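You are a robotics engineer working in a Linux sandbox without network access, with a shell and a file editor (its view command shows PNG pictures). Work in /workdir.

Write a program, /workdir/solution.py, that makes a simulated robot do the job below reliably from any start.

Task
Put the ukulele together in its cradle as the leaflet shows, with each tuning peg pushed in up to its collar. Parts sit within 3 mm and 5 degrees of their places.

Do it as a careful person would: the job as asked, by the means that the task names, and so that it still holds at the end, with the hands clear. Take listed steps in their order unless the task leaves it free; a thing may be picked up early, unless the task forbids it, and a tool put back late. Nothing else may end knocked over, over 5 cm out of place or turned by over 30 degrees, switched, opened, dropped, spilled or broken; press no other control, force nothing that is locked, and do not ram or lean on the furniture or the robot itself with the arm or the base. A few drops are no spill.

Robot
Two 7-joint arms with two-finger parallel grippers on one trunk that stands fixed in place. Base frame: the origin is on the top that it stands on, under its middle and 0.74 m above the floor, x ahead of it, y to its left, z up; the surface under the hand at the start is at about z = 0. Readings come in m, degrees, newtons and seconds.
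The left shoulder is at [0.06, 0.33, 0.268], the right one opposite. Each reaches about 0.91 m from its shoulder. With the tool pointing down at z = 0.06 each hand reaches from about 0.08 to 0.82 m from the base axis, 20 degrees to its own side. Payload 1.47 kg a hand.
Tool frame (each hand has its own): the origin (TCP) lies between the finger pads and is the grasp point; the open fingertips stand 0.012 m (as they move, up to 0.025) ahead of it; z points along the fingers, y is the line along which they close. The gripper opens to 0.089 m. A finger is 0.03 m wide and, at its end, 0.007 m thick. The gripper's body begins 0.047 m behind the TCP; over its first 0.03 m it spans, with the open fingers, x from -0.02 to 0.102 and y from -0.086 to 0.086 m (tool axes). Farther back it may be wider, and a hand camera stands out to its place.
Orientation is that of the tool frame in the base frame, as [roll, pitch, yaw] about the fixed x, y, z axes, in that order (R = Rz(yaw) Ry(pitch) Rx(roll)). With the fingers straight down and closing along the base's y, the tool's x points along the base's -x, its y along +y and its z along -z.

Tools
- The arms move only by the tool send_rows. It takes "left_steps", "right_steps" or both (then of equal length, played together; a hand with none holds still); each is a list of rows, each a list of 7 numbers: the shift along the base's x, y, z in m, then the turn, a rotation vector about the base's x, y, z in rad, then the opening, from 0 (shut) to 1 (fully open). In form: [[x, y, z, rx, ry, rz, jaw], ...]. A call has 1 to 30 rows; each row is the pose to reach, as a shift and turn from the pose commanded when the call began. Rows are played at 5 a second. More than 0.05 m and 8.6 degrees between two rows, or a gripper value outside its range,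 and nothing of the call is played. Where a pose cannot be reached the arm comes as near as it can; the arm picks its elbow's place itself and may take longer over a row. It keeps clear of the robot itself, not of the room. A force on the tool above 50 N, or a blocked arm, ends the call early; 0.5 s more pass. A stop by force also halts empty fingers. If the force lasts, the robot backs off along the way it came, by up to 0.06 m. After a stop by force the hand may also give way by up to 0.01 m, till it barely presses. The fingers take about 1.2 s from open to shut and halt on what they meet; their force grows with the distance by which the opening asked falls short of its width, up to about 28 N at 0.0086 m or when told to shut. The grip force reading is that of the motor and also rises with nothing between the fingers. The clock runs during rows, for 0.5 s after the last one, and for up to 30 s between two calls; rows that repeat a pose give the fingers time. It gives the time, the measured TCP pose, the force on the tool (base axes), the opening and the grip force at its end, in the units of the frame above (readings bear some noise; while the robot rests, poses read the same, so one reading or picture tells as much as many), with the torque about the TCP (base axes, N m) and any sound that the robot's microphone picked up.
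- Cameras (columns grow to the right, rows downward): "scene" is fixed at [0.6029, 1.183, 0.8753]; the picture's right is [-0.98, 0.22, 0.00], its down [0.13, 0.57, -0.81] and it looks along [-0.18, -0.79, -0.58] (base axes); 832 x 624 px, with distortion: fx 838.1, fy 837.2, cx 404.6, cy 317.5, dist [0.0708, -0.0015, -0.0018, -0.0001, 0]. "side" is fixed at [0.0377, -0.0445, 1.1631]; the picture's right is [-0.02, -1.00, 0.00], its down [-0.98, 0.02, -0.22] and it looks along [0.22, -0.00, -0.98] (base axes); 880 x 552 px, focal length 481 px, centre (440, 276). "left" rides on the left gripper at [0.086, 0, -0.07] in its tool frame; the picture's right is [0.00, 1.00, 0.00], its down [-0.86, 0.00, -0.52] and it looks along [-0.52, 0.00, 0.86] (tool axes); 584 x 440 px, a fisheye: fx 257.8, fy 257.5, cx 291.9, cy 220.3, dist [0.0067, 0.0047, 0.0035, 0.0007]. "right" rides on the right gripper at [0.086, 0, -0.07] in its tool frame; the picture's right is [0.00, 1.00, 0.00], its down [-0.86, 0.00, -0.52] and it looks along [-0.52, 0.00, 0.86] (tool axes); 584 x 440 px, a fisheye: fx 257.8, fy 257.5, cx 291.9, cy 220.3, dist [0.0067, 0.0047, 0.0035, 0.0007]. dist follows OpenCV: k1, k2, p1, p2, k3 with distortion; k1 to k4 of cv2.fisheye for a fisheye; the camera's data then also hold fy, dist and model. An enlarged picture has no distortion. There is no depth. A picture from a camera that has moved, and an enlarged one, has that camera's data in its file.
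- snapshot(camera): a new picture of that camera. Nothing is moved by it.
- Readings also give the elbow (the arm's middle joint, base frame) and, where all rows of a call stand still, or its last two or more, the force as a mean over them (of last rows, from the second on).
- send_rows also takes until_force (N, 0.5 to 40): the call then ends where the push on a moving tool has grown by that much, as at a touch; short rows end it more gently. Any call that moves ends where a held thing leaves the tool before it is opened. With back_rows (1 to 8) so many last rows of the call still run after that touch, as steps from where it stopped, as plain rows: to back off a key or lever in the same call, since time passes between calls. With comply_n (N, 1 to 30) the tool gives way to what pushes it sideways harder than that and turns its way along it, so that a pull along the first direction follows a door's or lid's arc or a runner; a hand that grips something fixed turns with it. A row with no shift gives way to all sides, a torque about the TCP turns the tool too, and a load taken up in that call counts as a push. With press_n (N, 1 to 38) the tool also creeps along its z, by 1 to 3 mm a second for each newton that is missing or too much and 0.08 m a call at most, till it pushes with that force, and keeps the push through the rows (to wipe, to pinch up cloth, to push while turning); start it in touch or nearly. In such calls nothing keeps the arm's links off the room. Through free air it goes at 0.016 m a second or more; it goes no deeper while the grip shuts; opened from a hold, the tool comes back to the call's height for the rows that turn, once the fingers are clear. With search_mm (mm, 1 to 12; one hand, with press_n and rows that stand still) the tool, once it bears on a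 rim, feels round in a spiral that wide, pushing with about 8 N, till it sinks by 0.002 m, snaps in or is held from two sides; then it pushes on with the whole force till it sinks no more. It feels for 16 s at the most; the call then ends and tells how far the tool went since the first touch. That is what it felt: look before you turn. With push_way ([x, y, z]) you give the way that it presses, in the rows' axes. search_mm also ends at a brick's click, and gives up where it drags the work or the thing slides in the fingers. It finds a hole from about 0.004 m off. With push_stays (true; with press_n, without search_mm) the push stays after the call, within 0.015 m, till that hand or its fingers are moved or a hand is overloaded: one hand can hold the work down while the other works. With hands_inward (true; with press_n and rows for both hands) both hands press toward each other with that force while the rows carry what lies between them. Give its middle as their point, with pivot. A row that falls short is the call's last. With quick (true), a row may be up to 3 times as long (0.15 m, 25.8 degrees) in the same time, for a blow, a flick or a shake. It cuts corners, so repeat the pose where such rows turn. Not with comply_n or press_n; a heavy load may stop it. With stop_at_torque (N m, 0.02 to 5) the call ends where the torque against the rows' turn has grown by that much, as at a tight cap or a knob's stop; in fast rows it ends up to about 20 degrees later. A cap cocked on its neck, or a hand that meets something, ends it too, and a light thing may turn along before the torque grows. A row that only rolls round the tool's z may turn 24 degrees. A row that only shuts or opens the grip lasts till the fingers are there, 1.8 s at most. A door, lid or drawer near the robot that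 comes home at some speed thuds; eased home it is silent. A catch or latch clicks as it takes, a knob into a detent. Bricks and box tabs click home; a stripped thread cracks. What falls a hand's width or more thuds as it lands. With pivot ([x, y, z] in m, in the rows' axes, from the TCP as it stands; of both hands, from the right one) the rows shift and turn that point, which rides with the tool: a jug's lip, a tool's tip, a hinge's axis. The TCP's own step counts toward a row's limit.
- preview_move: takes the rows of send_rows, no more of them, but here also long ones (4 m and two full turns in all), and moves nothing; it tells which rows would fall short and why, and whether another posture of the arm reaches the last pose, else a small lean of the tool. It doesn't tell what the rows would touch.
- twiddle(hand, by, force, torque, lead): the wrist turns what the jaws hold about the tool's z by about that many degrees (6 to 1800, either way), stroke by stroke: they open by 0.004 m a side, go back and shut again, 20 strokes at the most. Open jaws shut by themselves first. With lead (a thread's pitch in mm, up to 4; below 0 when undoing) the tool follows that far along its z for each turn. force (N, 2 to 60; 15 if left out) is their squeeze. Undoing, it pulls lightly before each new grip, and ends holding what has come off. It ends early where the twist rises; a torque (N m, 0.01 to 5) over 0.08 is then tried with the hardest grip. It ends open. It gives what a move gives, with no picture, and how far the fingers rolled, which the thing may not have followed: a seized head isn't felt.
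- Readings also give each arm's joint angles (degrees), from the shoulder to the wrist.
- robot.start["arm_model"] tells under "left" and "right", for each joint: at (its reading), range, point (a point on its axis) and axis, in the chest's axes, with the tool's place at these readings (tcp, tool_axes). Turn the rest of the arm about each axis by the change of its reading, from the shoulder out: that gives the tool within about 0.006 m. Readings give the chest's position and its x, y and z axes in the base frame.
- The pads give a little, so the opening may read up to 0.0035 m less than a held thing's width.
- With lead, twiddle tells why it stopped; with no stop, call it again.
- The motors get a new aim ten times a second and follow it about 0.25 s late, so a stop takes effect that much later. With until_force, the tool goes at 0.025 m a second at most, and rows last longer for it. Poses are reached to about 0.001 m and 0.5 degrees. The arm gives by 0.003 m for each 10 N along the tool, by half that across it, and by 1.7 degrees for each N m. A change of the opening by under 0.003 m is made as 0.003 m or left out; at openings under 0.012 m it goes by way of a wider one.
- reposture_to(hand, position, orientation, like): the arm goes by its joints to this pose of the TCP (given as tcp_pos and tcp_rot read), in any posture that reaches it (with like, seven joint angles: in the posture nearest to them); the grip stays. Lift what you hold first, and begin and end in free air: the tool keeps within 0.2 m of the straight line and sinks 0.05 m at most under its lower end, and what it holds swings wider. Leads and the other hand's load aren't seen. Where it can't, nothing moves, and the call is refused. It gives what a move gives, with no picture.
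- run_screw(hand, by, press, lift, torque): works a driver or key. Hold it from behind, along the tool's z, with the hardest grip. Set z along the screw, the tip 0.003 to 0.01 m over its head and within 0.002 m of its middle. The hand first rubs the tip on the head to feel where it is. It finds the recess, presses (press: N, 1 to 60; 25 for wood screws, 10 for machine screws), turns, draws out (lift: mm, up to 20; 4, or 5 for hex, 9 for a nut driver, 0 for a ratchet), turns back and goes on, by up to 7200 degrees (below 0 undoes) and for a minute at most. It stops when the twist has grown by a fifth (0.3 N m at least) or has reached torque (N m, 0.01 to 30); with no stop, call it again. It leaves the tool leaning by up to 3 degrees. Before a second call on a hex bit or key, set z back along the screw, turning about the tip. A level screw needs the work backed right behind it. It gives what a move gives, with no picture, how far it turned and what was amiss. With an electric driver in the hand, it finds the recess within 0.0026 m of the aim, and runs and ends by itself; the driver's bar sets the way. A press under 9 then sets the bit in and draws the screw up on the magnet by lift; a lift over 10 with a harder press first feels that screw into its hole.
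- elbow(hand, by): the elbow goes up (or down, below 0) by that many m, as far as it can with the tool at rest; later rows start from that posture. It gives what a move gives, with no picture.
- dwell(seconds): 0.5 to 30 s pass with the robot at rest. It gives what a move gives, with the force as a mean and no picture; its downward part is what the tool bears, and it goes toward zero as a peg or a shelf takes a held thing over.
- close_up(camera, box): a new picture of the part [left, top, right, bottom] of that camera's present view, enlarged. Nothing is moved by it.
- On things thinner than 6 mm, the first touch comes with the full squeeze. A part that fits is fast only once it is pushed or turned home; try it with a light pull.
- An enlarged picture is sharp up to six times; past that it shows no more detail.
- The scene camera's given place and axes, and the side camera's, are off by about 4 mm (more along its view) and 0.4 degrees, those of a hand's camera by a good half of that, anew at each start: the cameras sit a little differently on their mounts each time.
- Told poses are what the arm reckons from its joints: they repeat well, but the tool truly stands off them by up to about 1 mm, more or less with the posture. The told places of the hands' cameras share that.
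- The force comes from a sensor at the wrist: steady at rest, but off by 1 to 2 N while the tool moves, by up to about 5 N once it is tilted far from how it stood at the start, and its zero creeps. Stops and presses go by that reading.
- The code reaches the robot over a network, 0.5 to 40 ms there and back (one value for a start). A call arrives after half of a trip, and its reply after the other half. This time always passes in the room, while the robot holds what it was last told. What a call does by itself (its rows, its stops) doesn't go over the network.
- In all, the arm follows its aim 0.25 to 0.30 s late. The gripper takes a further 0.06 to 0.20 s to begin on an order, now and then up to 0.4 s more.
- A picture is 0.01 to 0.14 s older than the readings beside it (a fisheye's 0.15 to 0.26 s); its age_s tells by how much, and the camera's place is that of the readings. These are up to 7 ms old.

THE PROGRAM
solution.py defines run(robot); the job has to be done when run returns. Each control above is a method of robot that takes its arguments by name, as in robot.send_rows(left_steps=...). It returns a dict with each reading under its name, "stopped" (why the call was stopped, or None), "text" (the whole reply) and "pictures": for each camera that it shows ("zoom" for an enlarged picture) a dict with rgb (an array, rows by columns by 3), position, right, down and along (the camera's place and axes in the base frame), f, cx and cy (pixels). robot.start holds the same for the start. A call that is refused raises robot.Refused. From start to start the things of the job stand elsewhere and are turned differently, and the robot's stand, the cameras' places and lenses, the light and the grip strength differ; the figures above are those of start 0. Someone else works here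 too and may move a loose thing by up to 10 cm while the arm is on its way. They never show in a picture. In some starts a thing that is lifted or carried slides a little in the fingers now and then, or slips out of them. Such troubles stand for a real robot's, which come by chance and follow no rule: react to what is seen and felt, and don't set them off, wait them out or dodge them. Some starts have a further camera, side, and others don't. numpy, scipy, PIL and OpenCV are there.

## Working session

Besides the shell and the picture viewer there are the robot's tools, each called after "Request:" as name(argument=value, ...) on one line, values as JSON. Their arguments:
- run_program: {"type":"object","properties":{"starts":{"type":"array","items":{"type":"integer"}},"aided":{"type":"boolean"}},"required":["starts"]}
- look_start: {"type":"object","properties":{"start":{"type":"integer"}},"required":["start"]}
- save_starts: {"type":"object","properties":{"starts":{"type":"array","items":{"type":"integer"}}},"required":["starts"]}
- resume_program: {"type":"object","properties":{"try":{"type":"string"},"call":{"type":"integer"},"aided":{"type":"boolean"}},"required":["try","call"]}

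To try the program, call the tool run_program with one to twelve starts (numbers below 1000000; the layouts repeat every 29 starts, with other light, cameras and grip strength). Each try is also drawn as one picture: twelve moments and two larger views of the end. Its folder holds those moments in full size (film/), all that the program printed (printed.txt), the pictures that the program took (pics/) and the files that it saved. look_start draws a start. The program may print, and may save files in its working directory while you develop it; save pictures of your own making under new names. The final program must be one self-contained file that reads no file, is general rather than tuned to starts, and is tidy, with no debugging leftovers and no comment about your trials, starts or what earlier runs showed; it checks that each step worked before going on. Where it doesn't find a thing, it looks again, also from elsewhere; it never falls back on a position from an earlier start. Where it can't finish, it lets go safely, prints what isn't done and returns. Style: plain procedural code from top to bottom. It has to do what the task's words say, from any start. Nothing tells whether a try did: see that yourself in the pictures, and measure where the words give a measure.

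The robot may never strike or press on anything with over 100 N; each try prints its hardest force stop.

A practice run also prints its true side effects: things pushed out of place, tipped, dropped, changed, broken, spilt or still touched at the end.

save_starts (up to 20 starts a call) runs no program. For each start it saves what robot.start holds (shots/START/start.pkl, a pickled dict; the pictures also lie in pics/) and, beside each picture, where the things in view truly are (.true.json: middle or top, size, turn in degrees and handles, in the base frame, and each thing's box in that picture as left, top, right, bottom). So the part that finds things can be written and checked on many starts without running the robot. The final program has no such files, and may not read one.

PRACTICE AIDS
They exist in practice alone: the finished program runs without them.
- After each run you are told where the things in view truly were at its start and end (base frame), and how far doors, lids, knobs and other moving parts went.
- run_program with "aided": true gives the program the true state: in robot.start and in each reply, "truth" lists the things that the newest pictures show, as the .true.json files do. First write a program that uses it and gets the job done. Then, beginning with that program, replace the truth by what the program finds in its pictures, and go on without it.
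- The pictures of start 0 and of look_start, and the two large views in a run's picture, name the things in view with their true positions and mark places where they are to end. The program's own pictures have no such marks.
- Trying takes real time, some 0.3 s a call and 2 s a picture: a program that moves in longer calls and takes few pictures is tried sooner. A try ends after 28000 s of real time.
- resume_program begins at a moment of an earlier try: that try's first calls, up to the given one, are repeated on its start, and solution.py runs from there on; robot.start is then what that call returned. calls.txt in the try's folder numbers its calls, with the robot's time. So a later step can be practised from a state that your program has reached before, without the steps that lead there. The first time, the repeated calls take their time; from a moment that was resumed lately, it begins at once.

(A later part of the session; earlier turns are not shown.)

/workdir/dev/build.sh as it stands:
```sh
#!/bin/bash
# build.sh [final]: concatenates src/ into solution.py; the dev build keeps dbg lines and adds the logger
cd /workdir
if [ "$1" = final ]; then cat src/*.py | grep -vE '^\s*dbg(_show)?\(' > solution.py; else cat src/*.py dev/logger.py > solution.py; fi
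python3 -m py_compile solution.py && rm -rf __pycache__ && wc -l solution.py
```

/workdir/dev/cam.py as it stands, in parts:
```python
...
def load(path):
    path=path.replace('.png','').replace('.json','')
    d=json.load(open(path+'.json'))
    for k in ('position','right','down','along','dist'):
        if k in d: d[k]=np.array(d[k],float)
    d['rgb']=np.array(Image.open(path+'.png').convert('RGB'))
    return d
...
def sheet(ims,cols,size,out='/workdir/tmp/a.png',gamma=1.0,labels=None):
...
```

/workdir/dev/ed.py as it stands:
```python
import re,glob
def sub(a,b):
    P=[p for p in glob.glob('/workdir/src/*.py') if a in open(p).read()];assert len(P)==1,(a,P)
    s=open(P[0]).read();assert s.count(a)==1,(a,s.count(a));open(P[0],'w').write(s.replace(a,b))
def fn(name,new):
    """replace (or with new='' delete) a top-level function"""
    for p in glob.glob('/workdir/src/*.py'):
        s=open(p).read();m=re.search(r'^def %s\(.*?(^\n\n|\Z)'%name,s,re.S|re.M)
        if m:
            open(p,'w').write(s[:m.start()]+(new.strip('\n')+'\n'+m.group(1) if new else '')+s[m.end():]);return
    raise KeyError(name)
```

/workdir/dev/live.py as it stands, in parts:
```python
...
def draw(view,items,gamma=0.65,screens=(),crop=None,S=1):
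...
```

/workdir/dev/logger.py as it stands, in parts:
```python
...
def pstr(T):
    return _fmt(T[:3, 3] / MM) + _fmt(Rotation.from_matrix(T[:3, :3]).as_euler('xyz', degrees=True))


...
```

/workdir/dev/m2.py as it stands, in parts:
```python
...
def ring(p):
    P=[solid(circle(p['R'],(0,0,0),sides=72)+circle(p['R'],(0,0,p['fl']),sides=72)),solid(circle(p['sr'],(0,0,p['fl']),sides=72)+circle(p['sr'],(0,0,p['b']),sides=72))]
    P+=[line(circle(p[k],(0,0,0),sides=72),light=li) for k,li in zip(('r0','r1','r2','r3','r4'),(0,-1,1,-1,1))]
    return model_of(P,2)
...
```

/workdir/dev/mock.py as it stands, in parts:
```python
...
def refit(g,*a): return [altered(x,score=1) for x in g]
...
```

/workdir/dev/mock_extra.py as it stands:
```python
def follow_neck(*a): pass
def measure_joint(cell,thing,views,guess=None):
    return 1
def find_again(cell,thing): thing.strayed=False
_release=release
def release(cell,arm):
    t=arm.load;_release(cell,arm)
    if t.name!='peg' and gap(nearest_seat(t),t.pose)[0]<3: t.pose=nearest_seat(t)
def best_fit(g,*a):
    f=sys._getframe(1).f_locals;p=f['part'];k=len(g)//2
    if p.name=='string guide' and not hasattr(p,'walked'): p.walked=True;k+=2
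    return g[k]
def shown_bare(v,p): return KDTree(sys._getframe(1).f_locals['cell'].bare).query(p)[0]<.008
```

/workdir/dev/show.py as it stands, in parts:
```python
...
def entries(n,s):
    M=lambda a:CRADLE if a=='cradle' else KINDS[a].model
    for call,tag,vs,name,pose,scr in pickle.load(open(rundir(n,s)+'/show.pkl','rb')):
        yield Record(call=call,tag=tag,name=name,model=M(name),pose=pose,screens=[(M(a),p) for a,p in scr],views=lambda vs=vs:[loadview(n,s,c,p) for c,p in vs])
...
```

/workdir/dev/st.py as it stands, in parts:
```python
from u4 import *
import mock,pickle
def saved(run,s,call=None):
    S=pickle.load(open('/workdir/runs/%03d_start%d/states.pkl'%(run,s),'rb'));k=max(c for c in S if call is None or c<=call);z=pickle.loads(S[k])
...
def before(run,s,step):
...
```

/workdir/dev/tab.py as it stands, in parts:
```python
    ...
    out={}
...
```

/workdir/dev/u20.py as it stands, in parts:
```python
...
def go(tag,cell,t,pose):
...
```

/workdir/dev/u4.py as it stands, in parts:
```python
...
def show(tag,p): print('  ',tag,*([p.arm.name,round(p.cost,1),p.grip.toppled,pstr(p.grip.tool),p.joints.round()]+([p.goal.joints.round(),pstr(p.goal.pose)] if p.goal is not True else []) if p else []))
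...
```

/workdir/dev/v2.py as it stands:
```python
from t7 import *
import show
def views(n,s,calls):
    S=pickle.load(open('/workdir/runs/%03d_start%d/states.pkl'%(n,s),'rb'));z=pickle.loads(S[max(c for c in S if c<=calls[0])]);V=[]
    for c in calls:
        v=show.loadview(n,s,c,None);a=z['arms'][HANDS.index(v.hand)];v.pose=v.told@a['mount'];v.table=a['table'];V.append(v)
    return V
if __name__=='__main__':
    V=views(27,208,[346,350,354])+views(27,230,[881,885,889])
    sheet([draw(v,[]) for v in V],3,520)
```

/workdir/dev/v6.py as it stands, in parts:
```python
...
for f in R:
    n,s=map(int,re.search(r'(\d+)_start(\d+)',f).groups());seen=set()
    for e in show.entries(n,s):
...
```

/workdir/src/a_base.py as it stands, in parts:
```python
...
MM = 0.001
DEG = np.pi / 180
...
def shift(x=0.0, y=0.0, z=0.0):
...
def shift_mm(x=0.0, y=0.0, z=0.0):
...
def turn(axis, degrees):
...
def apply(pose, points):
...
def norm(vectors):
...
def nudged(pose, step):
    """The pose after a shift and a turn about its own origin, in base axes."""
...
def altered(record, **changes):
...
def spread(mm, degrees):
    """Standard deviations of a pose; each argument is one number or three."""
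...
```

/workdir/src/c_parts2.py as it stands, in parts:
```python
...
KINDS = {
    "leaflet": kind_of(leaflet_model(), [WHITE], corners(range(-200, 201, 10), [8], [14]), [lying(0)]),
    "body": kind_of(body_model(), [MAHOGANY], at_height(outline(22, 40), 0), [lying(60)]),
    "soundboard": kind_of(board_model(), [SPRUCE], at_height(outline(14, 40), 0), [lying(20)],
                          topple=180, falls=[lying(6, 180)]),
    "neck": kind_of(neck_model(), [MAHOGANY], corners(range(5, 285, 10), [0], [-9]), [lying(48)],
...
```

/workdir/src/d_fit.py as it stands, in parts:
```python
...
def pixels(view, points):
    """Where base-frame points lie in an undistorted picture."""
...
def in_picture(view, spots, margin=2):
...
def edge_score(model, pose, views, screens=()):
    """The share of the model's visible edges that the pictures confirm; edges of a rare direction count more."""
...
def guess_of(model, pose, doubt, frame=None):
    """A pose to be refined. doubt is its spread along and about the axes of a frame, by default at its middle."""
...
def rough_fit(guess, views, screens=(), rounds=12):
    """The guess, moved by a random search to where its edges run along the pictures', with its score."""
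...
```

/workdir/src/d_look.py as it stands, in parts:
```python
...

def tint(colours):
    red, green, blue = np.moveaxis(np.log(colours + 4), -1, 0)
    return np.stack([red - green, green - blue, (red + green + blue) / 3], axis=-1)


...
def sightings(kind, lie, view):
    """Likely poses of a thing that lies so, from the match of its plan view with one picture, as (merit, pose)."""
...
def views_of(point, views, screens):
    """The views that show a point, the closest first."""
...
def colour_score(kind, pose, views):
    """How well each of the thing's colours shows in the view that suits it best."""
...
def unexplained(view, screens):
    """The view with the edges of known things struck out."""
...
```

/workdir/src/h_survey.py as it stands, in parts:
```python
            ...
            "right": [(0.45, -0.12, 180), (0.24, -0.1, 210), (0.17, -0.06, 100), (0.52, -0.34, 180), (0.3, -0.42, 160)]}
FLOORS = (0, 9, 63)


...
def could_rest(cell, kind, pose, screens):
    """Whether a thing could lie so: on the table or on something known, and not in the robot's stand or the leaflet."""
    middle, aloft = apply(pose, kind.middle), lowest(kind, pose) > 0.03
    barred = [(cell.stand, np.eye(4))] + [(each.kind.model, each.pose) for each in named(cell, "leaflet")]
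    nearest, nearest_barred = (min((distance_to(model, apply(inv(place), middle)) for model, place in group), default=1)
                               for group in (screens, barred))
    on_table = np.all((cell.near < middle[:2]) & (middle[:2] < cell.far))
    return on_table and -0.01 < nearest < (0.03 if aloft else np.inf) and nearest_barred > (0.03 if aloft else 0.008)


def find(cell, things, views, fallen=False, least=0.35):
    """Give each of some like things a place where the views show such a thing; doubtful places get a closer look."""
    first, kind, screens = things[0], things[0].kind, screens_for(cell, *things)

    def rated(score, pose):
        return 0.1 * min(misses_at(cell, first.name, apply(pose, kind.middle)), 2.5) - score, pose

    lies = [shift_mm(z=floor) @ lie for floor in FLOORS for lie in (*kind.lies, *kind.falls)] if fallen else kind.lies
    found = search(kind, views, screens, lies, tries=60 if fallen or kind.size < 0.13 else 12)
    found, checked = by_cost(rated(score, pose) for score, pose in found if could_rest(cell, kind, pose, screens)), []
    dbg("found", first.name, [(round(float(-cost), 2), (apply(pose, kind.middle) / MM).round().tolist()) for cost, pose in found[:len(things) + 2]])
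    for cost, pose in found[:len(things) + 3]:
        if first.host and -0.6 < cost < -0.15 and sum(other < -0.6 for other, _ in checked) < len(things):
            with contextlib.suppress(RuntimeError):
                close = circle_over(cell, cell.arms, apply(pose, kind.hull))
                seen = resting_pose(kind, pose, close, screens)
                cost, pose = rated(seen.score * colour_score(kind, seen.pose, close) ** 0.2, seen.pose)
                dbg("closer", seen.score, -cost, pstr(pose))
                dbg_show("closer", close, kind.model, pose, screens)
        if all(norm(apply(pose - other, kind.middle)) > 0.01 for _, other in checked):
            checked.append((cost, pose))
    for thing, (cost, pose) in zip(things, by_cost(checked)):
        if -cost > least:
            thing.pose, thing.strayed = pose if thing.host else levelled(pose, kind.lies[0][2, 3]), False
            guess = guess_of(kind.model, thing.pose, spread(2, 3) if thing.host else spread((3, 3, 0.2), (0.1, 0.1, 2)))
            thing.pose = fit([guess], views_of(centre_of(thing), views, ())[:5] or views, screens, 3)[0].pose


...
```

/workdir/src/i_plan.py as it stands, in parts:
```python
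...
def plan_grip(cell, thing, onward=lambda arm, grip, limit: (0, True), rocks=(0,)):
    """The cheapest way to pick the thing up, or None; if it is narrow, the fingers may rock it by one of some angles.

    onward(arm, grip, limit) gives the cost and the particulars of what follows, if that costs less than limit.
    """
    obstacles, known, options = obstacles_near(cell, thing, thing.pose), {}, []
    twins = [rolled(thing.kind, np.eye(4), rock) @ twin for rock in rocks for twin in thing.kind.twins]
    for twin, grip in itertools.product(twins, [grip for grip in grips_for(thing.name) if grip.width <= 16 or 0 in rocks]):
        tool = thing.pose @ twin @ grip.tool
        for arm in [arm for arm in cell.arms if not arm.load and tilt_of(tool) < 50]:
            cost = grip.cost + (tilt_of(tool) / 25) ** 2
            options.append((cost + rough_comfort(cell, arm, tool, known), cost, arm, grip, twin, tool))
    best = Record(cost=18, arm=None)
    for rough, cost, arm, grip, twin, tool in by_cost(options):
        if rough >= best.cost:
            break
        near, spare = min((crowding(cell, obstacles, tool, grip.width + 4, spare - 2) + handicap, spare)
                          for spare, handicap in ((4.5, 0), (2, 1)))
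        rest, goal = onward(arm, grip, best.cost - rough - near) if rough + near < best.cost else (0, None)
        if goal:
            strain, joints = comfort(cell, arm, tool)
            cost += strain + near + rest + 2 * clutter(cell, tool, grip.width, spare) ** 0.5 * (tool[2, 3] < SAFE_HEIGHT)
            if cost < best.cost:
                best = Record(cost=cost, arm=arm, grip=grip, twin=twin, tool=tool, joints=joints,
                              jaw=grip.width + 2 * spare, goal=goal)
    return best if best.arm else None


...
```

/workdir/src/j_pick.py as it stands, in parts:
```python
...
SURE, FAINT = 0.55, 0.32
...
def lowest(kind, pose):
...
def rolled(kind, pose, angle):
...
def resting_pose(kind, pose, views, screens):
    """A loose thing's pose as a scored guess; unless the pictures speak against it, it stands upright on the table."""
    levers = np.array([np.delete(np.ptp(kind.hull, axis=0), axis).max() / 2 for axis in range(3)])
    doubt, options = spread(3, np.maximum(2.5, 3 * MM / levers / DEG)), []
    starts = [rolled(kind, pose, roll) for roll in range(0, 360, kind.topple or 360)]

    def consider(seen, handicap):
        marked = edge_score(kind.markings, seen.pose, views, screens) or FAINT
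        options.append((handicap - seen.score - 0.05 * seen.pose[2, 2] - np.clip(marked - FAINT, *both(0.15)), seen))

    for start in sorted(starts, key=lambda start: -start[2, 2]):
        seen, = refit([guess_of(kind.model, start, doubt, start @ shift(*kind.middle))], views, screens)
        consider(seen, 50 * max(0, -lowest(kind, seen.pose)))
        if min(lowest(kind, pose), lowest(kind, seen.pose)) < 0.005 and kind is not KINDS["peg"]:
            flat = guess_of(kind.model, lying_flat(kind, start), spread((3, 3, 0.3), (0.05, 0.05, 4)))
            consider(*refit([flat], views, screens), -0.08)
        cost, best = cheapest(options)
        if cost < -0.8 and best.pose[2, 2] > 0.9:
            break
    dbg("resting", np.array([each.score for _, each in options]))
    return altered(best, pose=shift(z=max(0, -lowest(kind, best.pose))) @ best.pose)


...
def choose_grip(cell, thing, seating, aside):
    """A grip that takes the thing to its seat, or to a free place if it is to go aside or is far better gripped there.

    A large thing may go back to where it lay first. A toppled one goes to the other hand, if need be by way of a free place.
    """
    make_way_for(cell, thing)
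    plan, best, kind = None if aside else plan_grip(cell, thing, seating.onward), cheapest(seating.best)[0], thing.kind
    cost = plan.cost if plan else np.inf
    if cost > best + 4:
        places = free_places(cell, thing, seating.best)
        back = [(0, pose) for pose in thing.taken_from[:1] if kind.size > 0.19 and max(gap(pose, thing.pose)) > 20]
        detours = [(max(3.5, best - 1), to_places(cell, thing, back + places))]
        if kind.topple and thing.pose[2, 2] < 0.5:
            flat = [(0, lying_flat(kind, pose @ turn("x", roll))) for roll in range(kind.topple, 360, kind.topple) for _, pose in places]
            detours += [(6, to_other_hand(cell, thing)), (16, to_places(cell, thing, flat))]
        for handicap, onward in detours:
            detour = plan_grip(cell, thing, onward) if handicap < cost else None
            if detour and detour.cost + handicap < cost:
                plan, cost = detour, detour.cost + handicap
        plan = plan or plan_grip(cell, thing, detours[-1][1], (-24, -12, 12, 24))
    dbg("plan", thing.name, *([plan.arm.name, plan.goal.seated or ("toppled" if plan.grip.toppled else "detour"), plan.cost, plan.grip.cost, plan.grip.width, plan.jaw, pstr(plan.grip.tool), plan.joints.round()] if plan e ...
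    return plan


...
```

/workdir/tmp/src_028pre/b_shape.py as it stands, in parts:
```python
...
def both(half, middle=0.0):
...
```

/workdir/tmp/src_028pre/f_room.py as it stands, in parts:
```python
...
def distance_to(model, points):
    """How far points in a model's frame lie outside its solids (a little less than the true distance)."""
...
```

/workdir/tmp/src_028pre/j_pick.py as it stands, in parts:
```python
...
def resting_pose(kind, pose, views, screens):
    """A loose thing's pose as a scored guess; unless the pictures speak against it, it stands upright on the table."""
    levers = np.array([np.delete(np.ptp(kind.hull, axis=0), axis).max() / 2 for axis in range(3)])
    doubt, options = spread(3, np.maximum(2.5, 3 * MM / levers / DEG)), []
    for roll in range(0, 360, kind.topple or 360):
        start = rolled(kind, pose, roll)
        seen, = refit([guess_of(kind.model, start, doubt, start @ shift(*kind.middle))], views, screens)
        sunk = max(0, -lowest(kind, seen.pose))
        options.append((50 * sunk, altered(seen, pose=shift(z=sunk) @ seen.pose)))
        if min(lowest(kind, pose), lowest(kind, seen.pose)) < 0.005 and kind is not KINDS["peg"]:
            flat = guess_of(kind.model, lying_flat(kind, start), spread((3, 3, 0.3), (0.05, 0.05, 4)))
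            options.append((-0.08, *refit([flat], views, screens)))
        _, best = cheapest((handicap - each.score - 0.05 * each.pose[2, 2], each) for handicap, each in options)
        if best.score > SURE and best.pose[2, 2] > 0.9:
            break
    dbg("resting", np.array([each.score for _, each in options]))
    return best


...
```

```bash
cd /workdir/dev; grep -vE "resting|closer" ../runs/031_start230/dbg.txt | cut -c1-200 | head -24; python - <<'E'
import pickle,numpy as np
for d in('027_start230','031_start230'):
    L=pickle.load(open(f'/workdir/runs/{d}/log.pkl','rb'));last=None
    for i,(n,k,r) in enumerate(L):
        for t in r.get('truth',[]):
            if t['name']=='rosette ring' and (last is None or np.abs(np.subtract(last,t['centre'])).max()>.0015) and (i>400 or d[1:3]=='31'): print(d,i,n,t['centre'],t['tilt'],t['yaw'],r.get('clock'));last=t['centre']
E
grep -E "RESULT|examined" ../runs/027_start230/dbg.txt | cut -c1-140
```

```text
[3] SAYS heard: thud
[15] sight 3 [0.88 0.14] host [-0.08 0.32 0.0 -0.02 0.11 -0.13] part [0.17 -0.99 -0.81 6.55 -0.42 0.03]
[15] examined rosette False -0.55 [0.47 -0.17 -0.66 0.06 0.33 -0.11]
[15] sight 3 [0.84 0.6] host [0.0 -0.01 -0.01 0.02 0.0 -0.01] part [0.31 0.13 -0.3 0.25 -0.19 -0.1]
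[15] examined bridge True -0.83 [-0.53 -0.5 -0.89 1.65 0.12 0.33]
[15] sight 3 [0.6 0.78] host [0.0 0.0 -0.0 0.0 -0.0 -0.0] part [-0.15 -0.06 -0.18 0.01 -0.14 0.26]
[15] examined saddle True 0.76 [0.37 0.59 0.68 -3.1 0.21 0.49]
[27] still there? 0.11 [0.87 6.52]
[27] found rosette [(0.21, [427.0, 17.0, 12.0]), (0.21, [419.0, 139.0, 12.0]), (0.2, [418.0, 162.0, 14.0])]
[115] found rosette [(0.23, [422.0, 175.0, 7.0]), (0.18, [307.0, 465.0, 8.0]), (0.17, [433.0, 7.0, 11.0])]
[165] TROUBLE the rosette is nowhere to be seen @ act/install/install/find_again
[179] still there? 0.12 [0.72 5.94]
[179] found rosette [(0.23, [420.0, 176.0, 7.0]), (0.21, [419.0, 146.0, 13.0]), (0.2, [429.0, 16.0, 8.0])]
[271] found rosette [(0.22, [422.0, 175.0, 8.0]), (0.19, [423.0, 96.0, 14.0]), (0.18, [422.0, 128.0, 12.0])]
[309] TROUBLE the rosette is nowhere to be seen @ act/install/install/find_again
[323] still there? 0.14 [2.56 8.39]
[323] found rosette [(0.23, [424.0, 23.0, 11.0]), (0.21, [417.0, 169.0, 13.0]), (0.21, [423.0, 67.0, 9.0])]
[411] found rosette [(0.22, [420.0, 173.0, 10.0]), (0.18, [307.0, 464.0, 9.0]), (0.17, [432.0, 7.0, 14.0])]
[461] TROUBLE the rosette is nowhere to be seen @ act/install/install/find_again
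[463] Traceback (most recent call last):
  File "solution.py", line 2448, in run
    _run(_Proxy(robot))
    ~~~~^^^^^^^^^^^^^^^
  File "solution.py", line 2365, in run
027_start230 424 send_rows [0.196, -0.013, 0.006] 180 0.0 765.1
027_start230 426 send_rows [0.196, -0.012, 0.034] 180 0.0 768.5
027_start230 428 send_rows [0.196, -0.012, 0.126] 180 0.0 770.5
027_start230 429 reposture_to [0.423, 0.192, 0.316] 179 20.0 773.0
027_start230 430 reposture_to [0.31, 0.505, 0.49] 180 45.0 775.2
027_start230 431 reposture_to [0.421, 0.255, 0.193] 97 -32.0 778.6
027_start230 433 reposture_to [0.457, 0.098, 0.171] 110 -42.0 781.3
027_start230 434 reposture_to [0.441, 0.038, 0.323] 93 -168.0 783.9
027_start230 435 reposture_to [0.38, 0.0, 0.2] 91 -178.0 785.0
027_start230 455 send_rows [0.38, 0.0, 0.229] 91 -178.0 847.5
027_start230 457 reposture_to [0.501, -0.301, 0.125] 0 64.0 851.5
027_start230 459 send_rows [0.5, -0.301, 0.028] 0 64.0 854.3
027_start230 460 send_rows [0.501, -0.301, 0.006] 0 66.0 859.9
027_start230 477 send_rows [0.501, -0.3, 0.036] 0 66.0 889.0
027_start230 479 send_rows [0.501, -0.3, 0.125] 0 66.0 891.0
027_start230 480 reposture_to [0.253, 0.116, 0.125] 0 -9.0 894.5
027_start230 484 send_rows [0.32, 0.135, 0.124] 0 -9.0 898.8
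027_start230 487 send_rows [0.319, 0.135, 0.082] 0 -9.0 904.6
027_start230 490 send_rows [0.319, 0.135, 0.073] 0 -9.0 906.8
027_start230 493 send_rows [0.319, 0.135, 0.067] 0 -9.0 910.4
027_start230 513 send_rows [0.321, 0.135, 0.067] 0 -9.0 928.8
027_start230 516 send_rows [0.319, 0.135, 0.067] 0 -9.0 931.7
027_start230 526 send_rows [0.319, 0.135, 0.061] 0 -11.0 942.1
031_start230 0 start [0.526, -0.004, 0.023] 57 37.0 1517.2
[236] RESULT brace -0.41 [0.3 -0.55 -0.42 0.99 -0.01 0.05]
[316] RESULT neck -0.35 [0.5 0.1 -0.36 -0.04 0.12 0.19]
[359] RESULT soundboard 0.32 [0.05 0.26 0.06 0.04 0.16 -0.11]
[529] RESULT rosette -0.42 [0.35 -0.27 -0.48 0.09 -0.09 -0.01]
[571] RESULT bridge -0.27 [-0.34 -0.13 -0.28 0.23 0.02 -0.32]
[694] RESULT saddle -1.42 [-0.19 0.54 -1.5 -2.37 0.19 1.01]
[708] examined rosette True -0.55 [0.47 -0.17 -0.66 0.06 0.33 -0.11]
[708] examined bridge True -0.63 [-0.23 -0.37 -0.66 1.87 -0.04 0.42]
[708] examined saddle True 0.67 [-0.06 0.43 0.57 -3.31 0.26 0.13]
[839] RESULT string guide -2.11 [-0.1 -0.18 -2.2 -0.5 -0.33 -0.24]
```

```bash
cd /workdir/dev; ls ../runs/031_start230/film | tr '\n' ' '; python - <<'E'
import pickle,numpy as np
L=pickle.load(open('/workdir/runs/031_start230/log.pkl','rb'));last={}
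for i,(n,k,r) in enumerate(L[:130]):
    for t in r.get('truth',[]):
        if t['name'] in('tuning peg','fretboard','rosette ring'):
            key=t['name'],*np.round(t['centre'],2)
            if key not in last: last[key]=1;print(i,n,t['name'],t['centre'],t['tilt'],r.get('clock'))
print([(i,L[i][1]['camera'][0],int(L[i][1]['box'][2]-L[i][1]['box'][0])) for i in range(30,166) if L[i][0]=='close_up' and L[i][1]['box'][0]==157])
L=pickle.load(open('/workdir/runs/027_start230/log.pkl','rb'));last={}
for i,(n,k,r) in list(enumerate(L))[800:]:
    for t in r.get('truth',[]):
        if t['name'] in('tuning peg','fretboard','rosette ring') and (i>859 or t['name']!='fretboard'):
            key=t['name'],*np.round(t['centre'],2)
            if key not in last: last[key]=1;print('orig',i,n,t['name'],t['centre'],t['tilt'],r.get('clock'))
E
sed -n '525,526p;706,708p;858,864p' ../runs/031_start230/calls.txt | tr '\n' ';'; echo; sed -n '525,526p;706,708p;858,864p' ../runs/027_start230/calls.txt | tr '\n' ';'
```

```text
00_0s.png 01_47s.png 02_99s.png 03_203s.png 04_345s.png 05_565s.png 06_787s.png 07_1020s.png 08_1262s.png 09_1561s.png 10_1923s.png 11_2318s.png 0 start rosette ring [0.526, -0.004, 0.023] 57 1517.2
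0 start fretboard [0.363, -0.33, 0.49] 0 1517.2
0 start tuning peg [0.321, -0.346, 0.012] 81 1517.2
0 start tuning peg [0.394, -0.332, 0.02] 90 1517.2
0 start tuning peg [0.314, -0.388, 0.02] 90 1517.2
0 start tuning peg [0.394, -0.388, 0.02] 90 1517.2
3 send_rows fretboard [0.424, 0.095, 0.01] 163 1526.0
3 send_rows tuning peg [0.652, -0.526, 0.006] 93 1526.0
3 send_rows tuning peg [0.398, -0.358, 0.011] 93 1526.0
[(81, 'l', 270), (85, 'l', 270), (89, 'l', 270), (93, 'l', 270), (99, 'r', 270), (103, 'r', 270), (107, 'r', 270), (111, 'r', 270), (115, 'r', 270)]
orig 800 send_rows rosette ring [0.319, 0.135, 0.061] 0 1421.7
orig 800 send_rows tuning peg [0.321, -0.346, 0.012] 81 1421.7
orig 800 send_rows tuning peg [0.394, -0.332, 0.02] 90 1421.7
orig 800 send_rows tuning peg [0.314, -0.388, 0.02] 90 1421.7
orig 800 send_rows tuning peg [0.394, -0.388, 0.02] 90 1421.7
orig 860 reposture_to fretboard [0.422, 0.127, 0.011] 167 1507.9
525 946.2 s send_rows;526 948.3 s send_rows;706 1256.3 s send_rows;707 1256.3 s close_up;708 1262.0 s reposture_to;858 1511.9 s send_rows;859 1514.0 s reposture_to;860 1516.2 s reposture_to;861 1517.2 s dwell;862 1518.2 s dwell;863 1524.0 s send_rows;864 1526.0 s send_rows;
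525 942.1 s send_rows;526 944.2 s send_rows;706 1251.0 s send_rows;707 1251.0 s close_up;708 1256.1 s reposture_to;858 1506.2 s send_rows;859 1507.9 s reposture_to;860 1509.7 s reposture_to;861 1510.7 s dwell;862 1513.1 s send_rows;863 1517.2 s reposture_to;864 1518.2 s dwell;
```

```bash
cd /workdir/dev; cat > v7.py <<'E'
from v2 import *
V=views(31,230,[81,85,89,93,99,103,107,111,115]);c=np.array([.526,-.004,.023])
if __name__=='__main__':
    ims=[]
    for v in V:
        p=pixels(v,c)
        if in_picture(v,p): ims.append(cv2.getRectSubPix(draw(v,[]),(200,200),tuple(map(float,p))))
    print(len(ims),V[0].image.shape);sheet(ims,len(ims),260)
    K=KINDS['rosette']
    for roll in (0,30,55,80,125):
        lie=rolled(K,np.eye(4),roll);lie=shift(z=-lowest(K,lie))@lie
        S=sorted([(m,norm((apply(p,K.middle)-c)[:2])/MM) for v in V for m,p in sightings(K,lie,v)],reverse=True)
        print(roll,len(S),[(i,round(float(m),2),round(d)) for i,(m,d) in enumerate(S) if d<25][:5])
E
python v7.py 2>&1 | tail -8
```

```text
4 (584, 584, 3)
0 173 [(0, 1.16, 8), (1, 1.16, 9), (2, 0.99, 11), (3, 0.88, 9), (4, 0.83, 6)]
30 81 [(0, 1.0, 6), (1, 0.99, 7), (2, 0.97, 1), (3, 0.72, 6), (4, 0.71, 6)]
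55 227 [(0, 0.91, 20), (1, 0.87, 22), (2, 0.79, 7), (3, 0.79, 20), (7, 0.75, 21)]
80 2917 [(41, 0.93, 16), (46, 0.93, 22), (65, 0.9, 15), (77, 0.89, 20), (94, 0.88, 15)]
125 346 [(5, 0.84, 5), (19, 0.79, 9), (23, 0.77, 9), (28, 0.75, 5), (29, 0.75, 4)]
```

View /workdir/tmp/a.png

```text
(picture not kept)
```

```bash
cd /workdir/dev; cat > e1.py <<'E'
from ed import *
fn('search','''
def leanings(kind, pose):
    """Poses in which a thing that seems to lie flat may really lean against something."""
    middle = pose @ shift(*kind.middle)
    for heading in range(0, 360, 60 if kind.size < SMALL else 180):
        leaning = nudged(middle, np.r_[0, 0, 0, 45 * DEG * (turn("z", heading) @ pose)[:3, 0]]) @ shift(*-kind.middle)
        yield shift(z=lowest(kind, pose) - lowest(kind, leaning)) @ leaning


def search(kind, views, screens, fallen):
    """The places where the pictures may show a thing of this kind, best first, as (score, pose)."""
    lies = [shift_mm(z=floor) @ lie for floor in FLOORS for lie in (*kind.lies, *kind.falls)] if fallen else kind.lies
    views, tries = [unexplained(view, screens) for view in views], 60 if fallen or kind.size < SMALL else 12
    seen = [(merit, pose, view) for view in views for lie in lies for merit, pose in sightings(kind, lie, view)]
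    checked, found = [], []
    for _, pose, view in sorted(seen, key=lambda entry: -entry[0]):
        patch = apply(pose, kind.patch)
        top = np.r_[patch.mean(axis=0)[:2], patch[:, 2].max() + 3 * MM]
        if len(checked) == tries or any(np.abs(patch - other).max() < 3 * MM for other in checked):
            continue
        if views_of(top, [view], screens):
            checked.append(patch)
            near, poses = views_of(top, views, screens), [pose]
            for leaning in leanings(kind, pose) if fallen and len(checked) <= 6 else ():
                poses.append(rough_fit(guess_of(kind.model, leaning, spread(7, (14, 14, 6))), near[:4], screens).pose)
            for pose in poses:
                guess = rough_fit(guess_of(kind.model, pose, spread((3, 3, 5), (8, 8, 3))), near[:4], screens, rounds=8)
                support = min(len(near), 3) / 3 * colour_score(kind, guess.pose, near)
                found.append((guess.score * support ** 0.25 - 0.03 * max(0, -lowest(kind, guess.pose) / MM - 3), guess.pose))
    distinct = []
    for score, pose in sorted(found, key=lambda entry: -entry[0]):
        if all(norm(apply(pose, kind.middle) - apply(other, kind.middle)) > 18 * MM for _, other in distinct):
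            distinct.append((score, pose))
    return distinct
''')
sub('''FLOORS = (0, 9, 63)
''','')
sub('''def tint(colours):''','''# The heights, in mm, of the table, the cradle's plate and the ukulele; a fallen thing may lie on any of them.
FLOORS = (0, 9, 63)
SMALL = 0.13


def tint(colours):''')
sub('''    lies = [shift_mm(z=floor) @ lie for floor in FLOORS for lie in (*kind.lies, *kind.falls)] if fallen else kind.lies
    found = search(kind, views, screens, lies, tries=60 if fallen or kind.size < 0.13 else 12)
''','''    found = search(kind, views, screens, fallen)
''')
sub('nearest_barred > (0.03 if aloft else 0.008)','nearest_barred > (0.03 if aloft else 0.002)')
sub('kind.size > 0.19 and','kind.size > SMALL and')
E
python e1.py; cat > v8.py <<'E'
from v7 import *
import time
K=KINDS['rosette'];e=[e for e in show.entries(31,230) if e.tag=='closer'][0];t=time.time()
F=search(K,V,e.screens,True);print(f'{time.time()-t:.0f}s',[(round(float(a),2),pstr(p)) for a,p in F[:3]])
LF=[p for m,p in e.screens if m is KINDS['leaflet'].model][0];print(distance_to(KINDS['leaflet'].model,apply(inv(LF),apply(F[0][1],K.middle))))
r=resting_pose(K,F[0][1],views_of(c,V,())[:3],e.screens);print(r.score,pstr(r.pose));pickle.dump(r.pose,open('/workdir/tmp/ring.pkl','wb'))
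E
python v8.py 2>&1 | tail -4;  cat >> u20.py <<'E'
    if w=='lean': c,t=before(27,230,3);go(w,c,t,pickle.load(open('/workdir/tmp/ring.pkl','rb')))
E
timeout 300 python u20.py lean; grep -E "FAIL|<the|Error" ../tmp/drop2.txt | cut -c1-230; wc -l ../tmp/drop2.txt; pgrep -f u21.py
```

```text
14s [(0.71, '[520.34, -4.3, 28.48][-29.68, -45.46, 36.99]'), (0.5, '[531.21, -3.78, 12.22][-1.28, 2.27, 10.32]'), (0.3, '[486.38, 2.35, 89.32][4.11, 6.7, 9.54]')]
0.012561392993926803
0.6318897236351779 [521.5, -4.22, 26.26][-32.29, -49.45, 40.67]
lean ok 37s ros:r8
2.7 204 string guide [241.0, -221.0, 8.0] yaw 67 roll 0 FAIL there is no grip on the string guide 187s <plan string guide> DRAG <there is no grip on the string guide @ pick_up/drag_clear/drag_clear/miss> <plan string guide> DRAG <
2.24 225 neck [282.0, -213.0, 24.0] yaw 24 roll 180 ok 35s nec:r*t4 <plan neck> <the right arm cannot pass the neck on @ pick_up/hand_over/balk> nec:l*t4 nec:r*d8 nec:r4
2.46 204 string guide [240.0, -213.0, 8.0] yaw 79 roll 0 FAIL there is no grip on the string guide 189s <plan string guide> DRAG <there is no grip on the string guide @ pick_up/drag_clear/drag_clear/miss> <plan string guide> DRAG 
2.59 225 string guide [259.0, -172.0, 8.0] yaw 274 roll 180 FAIL there is no grip on the string guide 82s <plan string guide> DRAG <there is no grip on the string guide @ pick_up/drag_clear/drag_clear/miss> <plan string guide> DRA
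2.71 209 saddle [333.0, 197.0, 15.0] yaw 288 roll 180 FAIL there is no grip on the saddle 118s <plan saddle> DRAG <there is no grip on the saddle @ pick_up/drag_clear/drag_clear/miss> <plan saddle> DRAG <there is no grip on the sa
2.79 225 neck [361.0, -188.0, 28.0] yaw 74 roll 270 ok 51s nec:r*t4 <plan neck> <the right arm cannot pass the neck on @ pick_up/hand_over/balk> nec:r*t4 <plan neck> <the right arm cannot pass the neck on @ pick_up/hand_over/balk>
81 ../tmp/drop2.txt
```

```bash
cd /workdir/dev; pkill -f u21.py; cat > u17.py <<'E'
from t7 import *
import show,re,time
R=sorted(glob.glob('/workdir/runs/02[467]_start*/show.pkl'))[int(sys.argv[1])::2];N=0
for f in R:
    n,s=map(int,re.search(r'(\d+)_start(\d+)',f).groups());seen=set()
    for e in show.entries(n,s):
        if e.tag=='locate' and e.name!='peg':
            K=KINDS[e.name];key=e.name,*np.round(apply(e.pose,K.middle)*50),abs(e.pose[2,2])>.95
            if key in seen: continue
            seen.add(key);V=e.views()
            if edge_score(K.model,e.pose,V,e.screens)>.78 and e.pose[2,2]>.95: continue
            r=resting_pose(K,e.pose,V,e.screens);N+=1;d=norm(apply(r.pose-e.pose,K.middle))/MM
            if d>.8 or abs(r.pose[2,2]-e.pose[2,2])>.1 or r.pose[:3,2]@e.pose[:3,2]<.9:
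                print(n,s,s%29,e.call,e.name[:3],pstr(e.pose).split(']')[1],'->',round(r.score,2),round(d,1),pstr(r.pose).split(']')[1],flush=True)
print('done',N)
E
(timeout 400 python u17.py 0 & timeout 400 python u17.py 1; wait) 2>&1 | grep -v "Warn\|ret" | tail -20
```

```text
26 175 1 474 sad [90.0, -0.0, 63.27 -> 0.81 0.7 [-90.0, 0.0, 63.33
26 178 4 477 bri [-0.01, -0.02, 50.96 -> 0.78 0.8 [-0.01, -0.02, 50.95
26 180 6 286 bra [98.9, -2.18, 130.5 -> 0.08 12.7 [-15.96, -0.74, 137.56
26 190 16 293 str [4.67, 26.5, 11.18 -> 0.83 0.9 [5.73, 25.26, 11.44
26 196 22 629 str [0.0, -0.0, 60.16 -> 0.79 1.1 [-0.01, 0.01, 59.98
26 201 27 358 ros [-0.06, -0.01, -164.64 -> 0.76 1.6 [-0.06, -0.01, -164.59
27 204 1 325 sou [-7.98, -0.44, -2.16 -> 0.9 1.6 [-7.98, -0.44, -2.16
27 204 1 643 str [0.01, -0.0, -120.12 -> 0.77 1.2 [0.01, -0.01, -120.12
27 208 5 462 nec [-0.0, 0.0, -80.1 -> 0.74 1.9 [167.7, 2.4, -80.87
27 211 8 403 ros [0.04, -0.01, 13.38 -> 0.64 1.0 [0.04, -0.01, 12.84
27 223 20 222 bra [0.0, -0.01, 160.41 -> 0.25 4.9 [-0.0, -0.02, 163.03
27 217 14 350 bra [-89.95, 0.0, 97.81 -> 0.39 20.2 [-89.94, -0.02, 97.8
done 50
27 230 27 369 ros [-0.02, 0.03, 135.16 -> 0.76 2.1 [-0.02, 0.03, 135.35
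27 230 27 407 ros [179.97, -0.07, 1.45 -> 0.68 1.9 [179.91, -0.03, -0.83
27 230 27 539 bri [-0.01, 0.01, 102.7 -> 0.73 0.9 [-0.01, 0.01, 102.7
27 230 27 583 sad [90.01, 0.01, 87.97 -> 0.87 1.2 [90.01, 0.01, 87.97
27 230 27 807 str [-0.01, 0.01, 67.72 -> 0.76 1.3 [-0.01, 0.01, 67.73
27 230 27 999 fre [-12.12, -1.63, -96.92 -> 0.66 0.6 [167.89, -1.62, -96.93
done 52
```

```bash
cd /workdir/dev; cat > e1.py <<'E'
from ed import *
sub('''        consider(seen, 50 * max(0, -lowest(kind, seen.pose)))
''','''        sunk = max(0, -lowest(kind, seen.pose))
        options.append((misgiving(seen) + 50 * sunk, altered(seen, pose=shift(z=sunk) @ seen.pose)))
''')
sub('''            consider(*refit([flat], views, screens), -0.08)
''','''            seen, = refit([flat], views, screens)
            options.append((misgiving(seen) - 0.08, seen))
''')
sub('''    def consider(seen, handicap):''','''    def misgiving(seen):''')
sub('''        options.append((handicap - seen.score - 0.05 * seen.pose[2, 2] - np.clip(marked - FAINT, *both(0.15)), seen))''','''        return np.clip(FAINT - marked, *both(0.15)) - seen.score - 0.05 * seen.pose[2, 2]''')
sub('''    return altered(best, pose=shift(z=max(0, -lowest(kind, best.pose))) @ best.pose)''','''    return best''')
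E
python e1.py; (timeout 500 python mock.py 0 3 & timeout 100 python v8.py; wait) 2>&1 | tail -6 | cut -c1-300; ./build.sh; rm -rf ../tmp/src_032; cp -r ../src ../tmp/src_032
```

```text
14s [(0.71, '[520.34, -4.3, 28.48][-29.68, -45.46, 36.99]'), (0.5, '[531.21, -3.78, 12.22][-1.28, 2.27, 10.32]'), (0.3, '[486.38, 2.35, 89.32][4.11, 6.7, 9.54]')]
0.012561392993926803
0.6318897236351779 [521.5, -4.22, 26.26][-32.29, -49.45, 40.67]
The ukulele is assembled.
3 128s 689 bra:r2 nec:l2 sou:l3 ros:l4 bri:r4 sad:l6 str:l4 fre:r3 peg:r8 /l9 peg:r9 /l6 peg:r*d9 peg:r4 peg:r*d8 peg:r5
2469 solution.py
```

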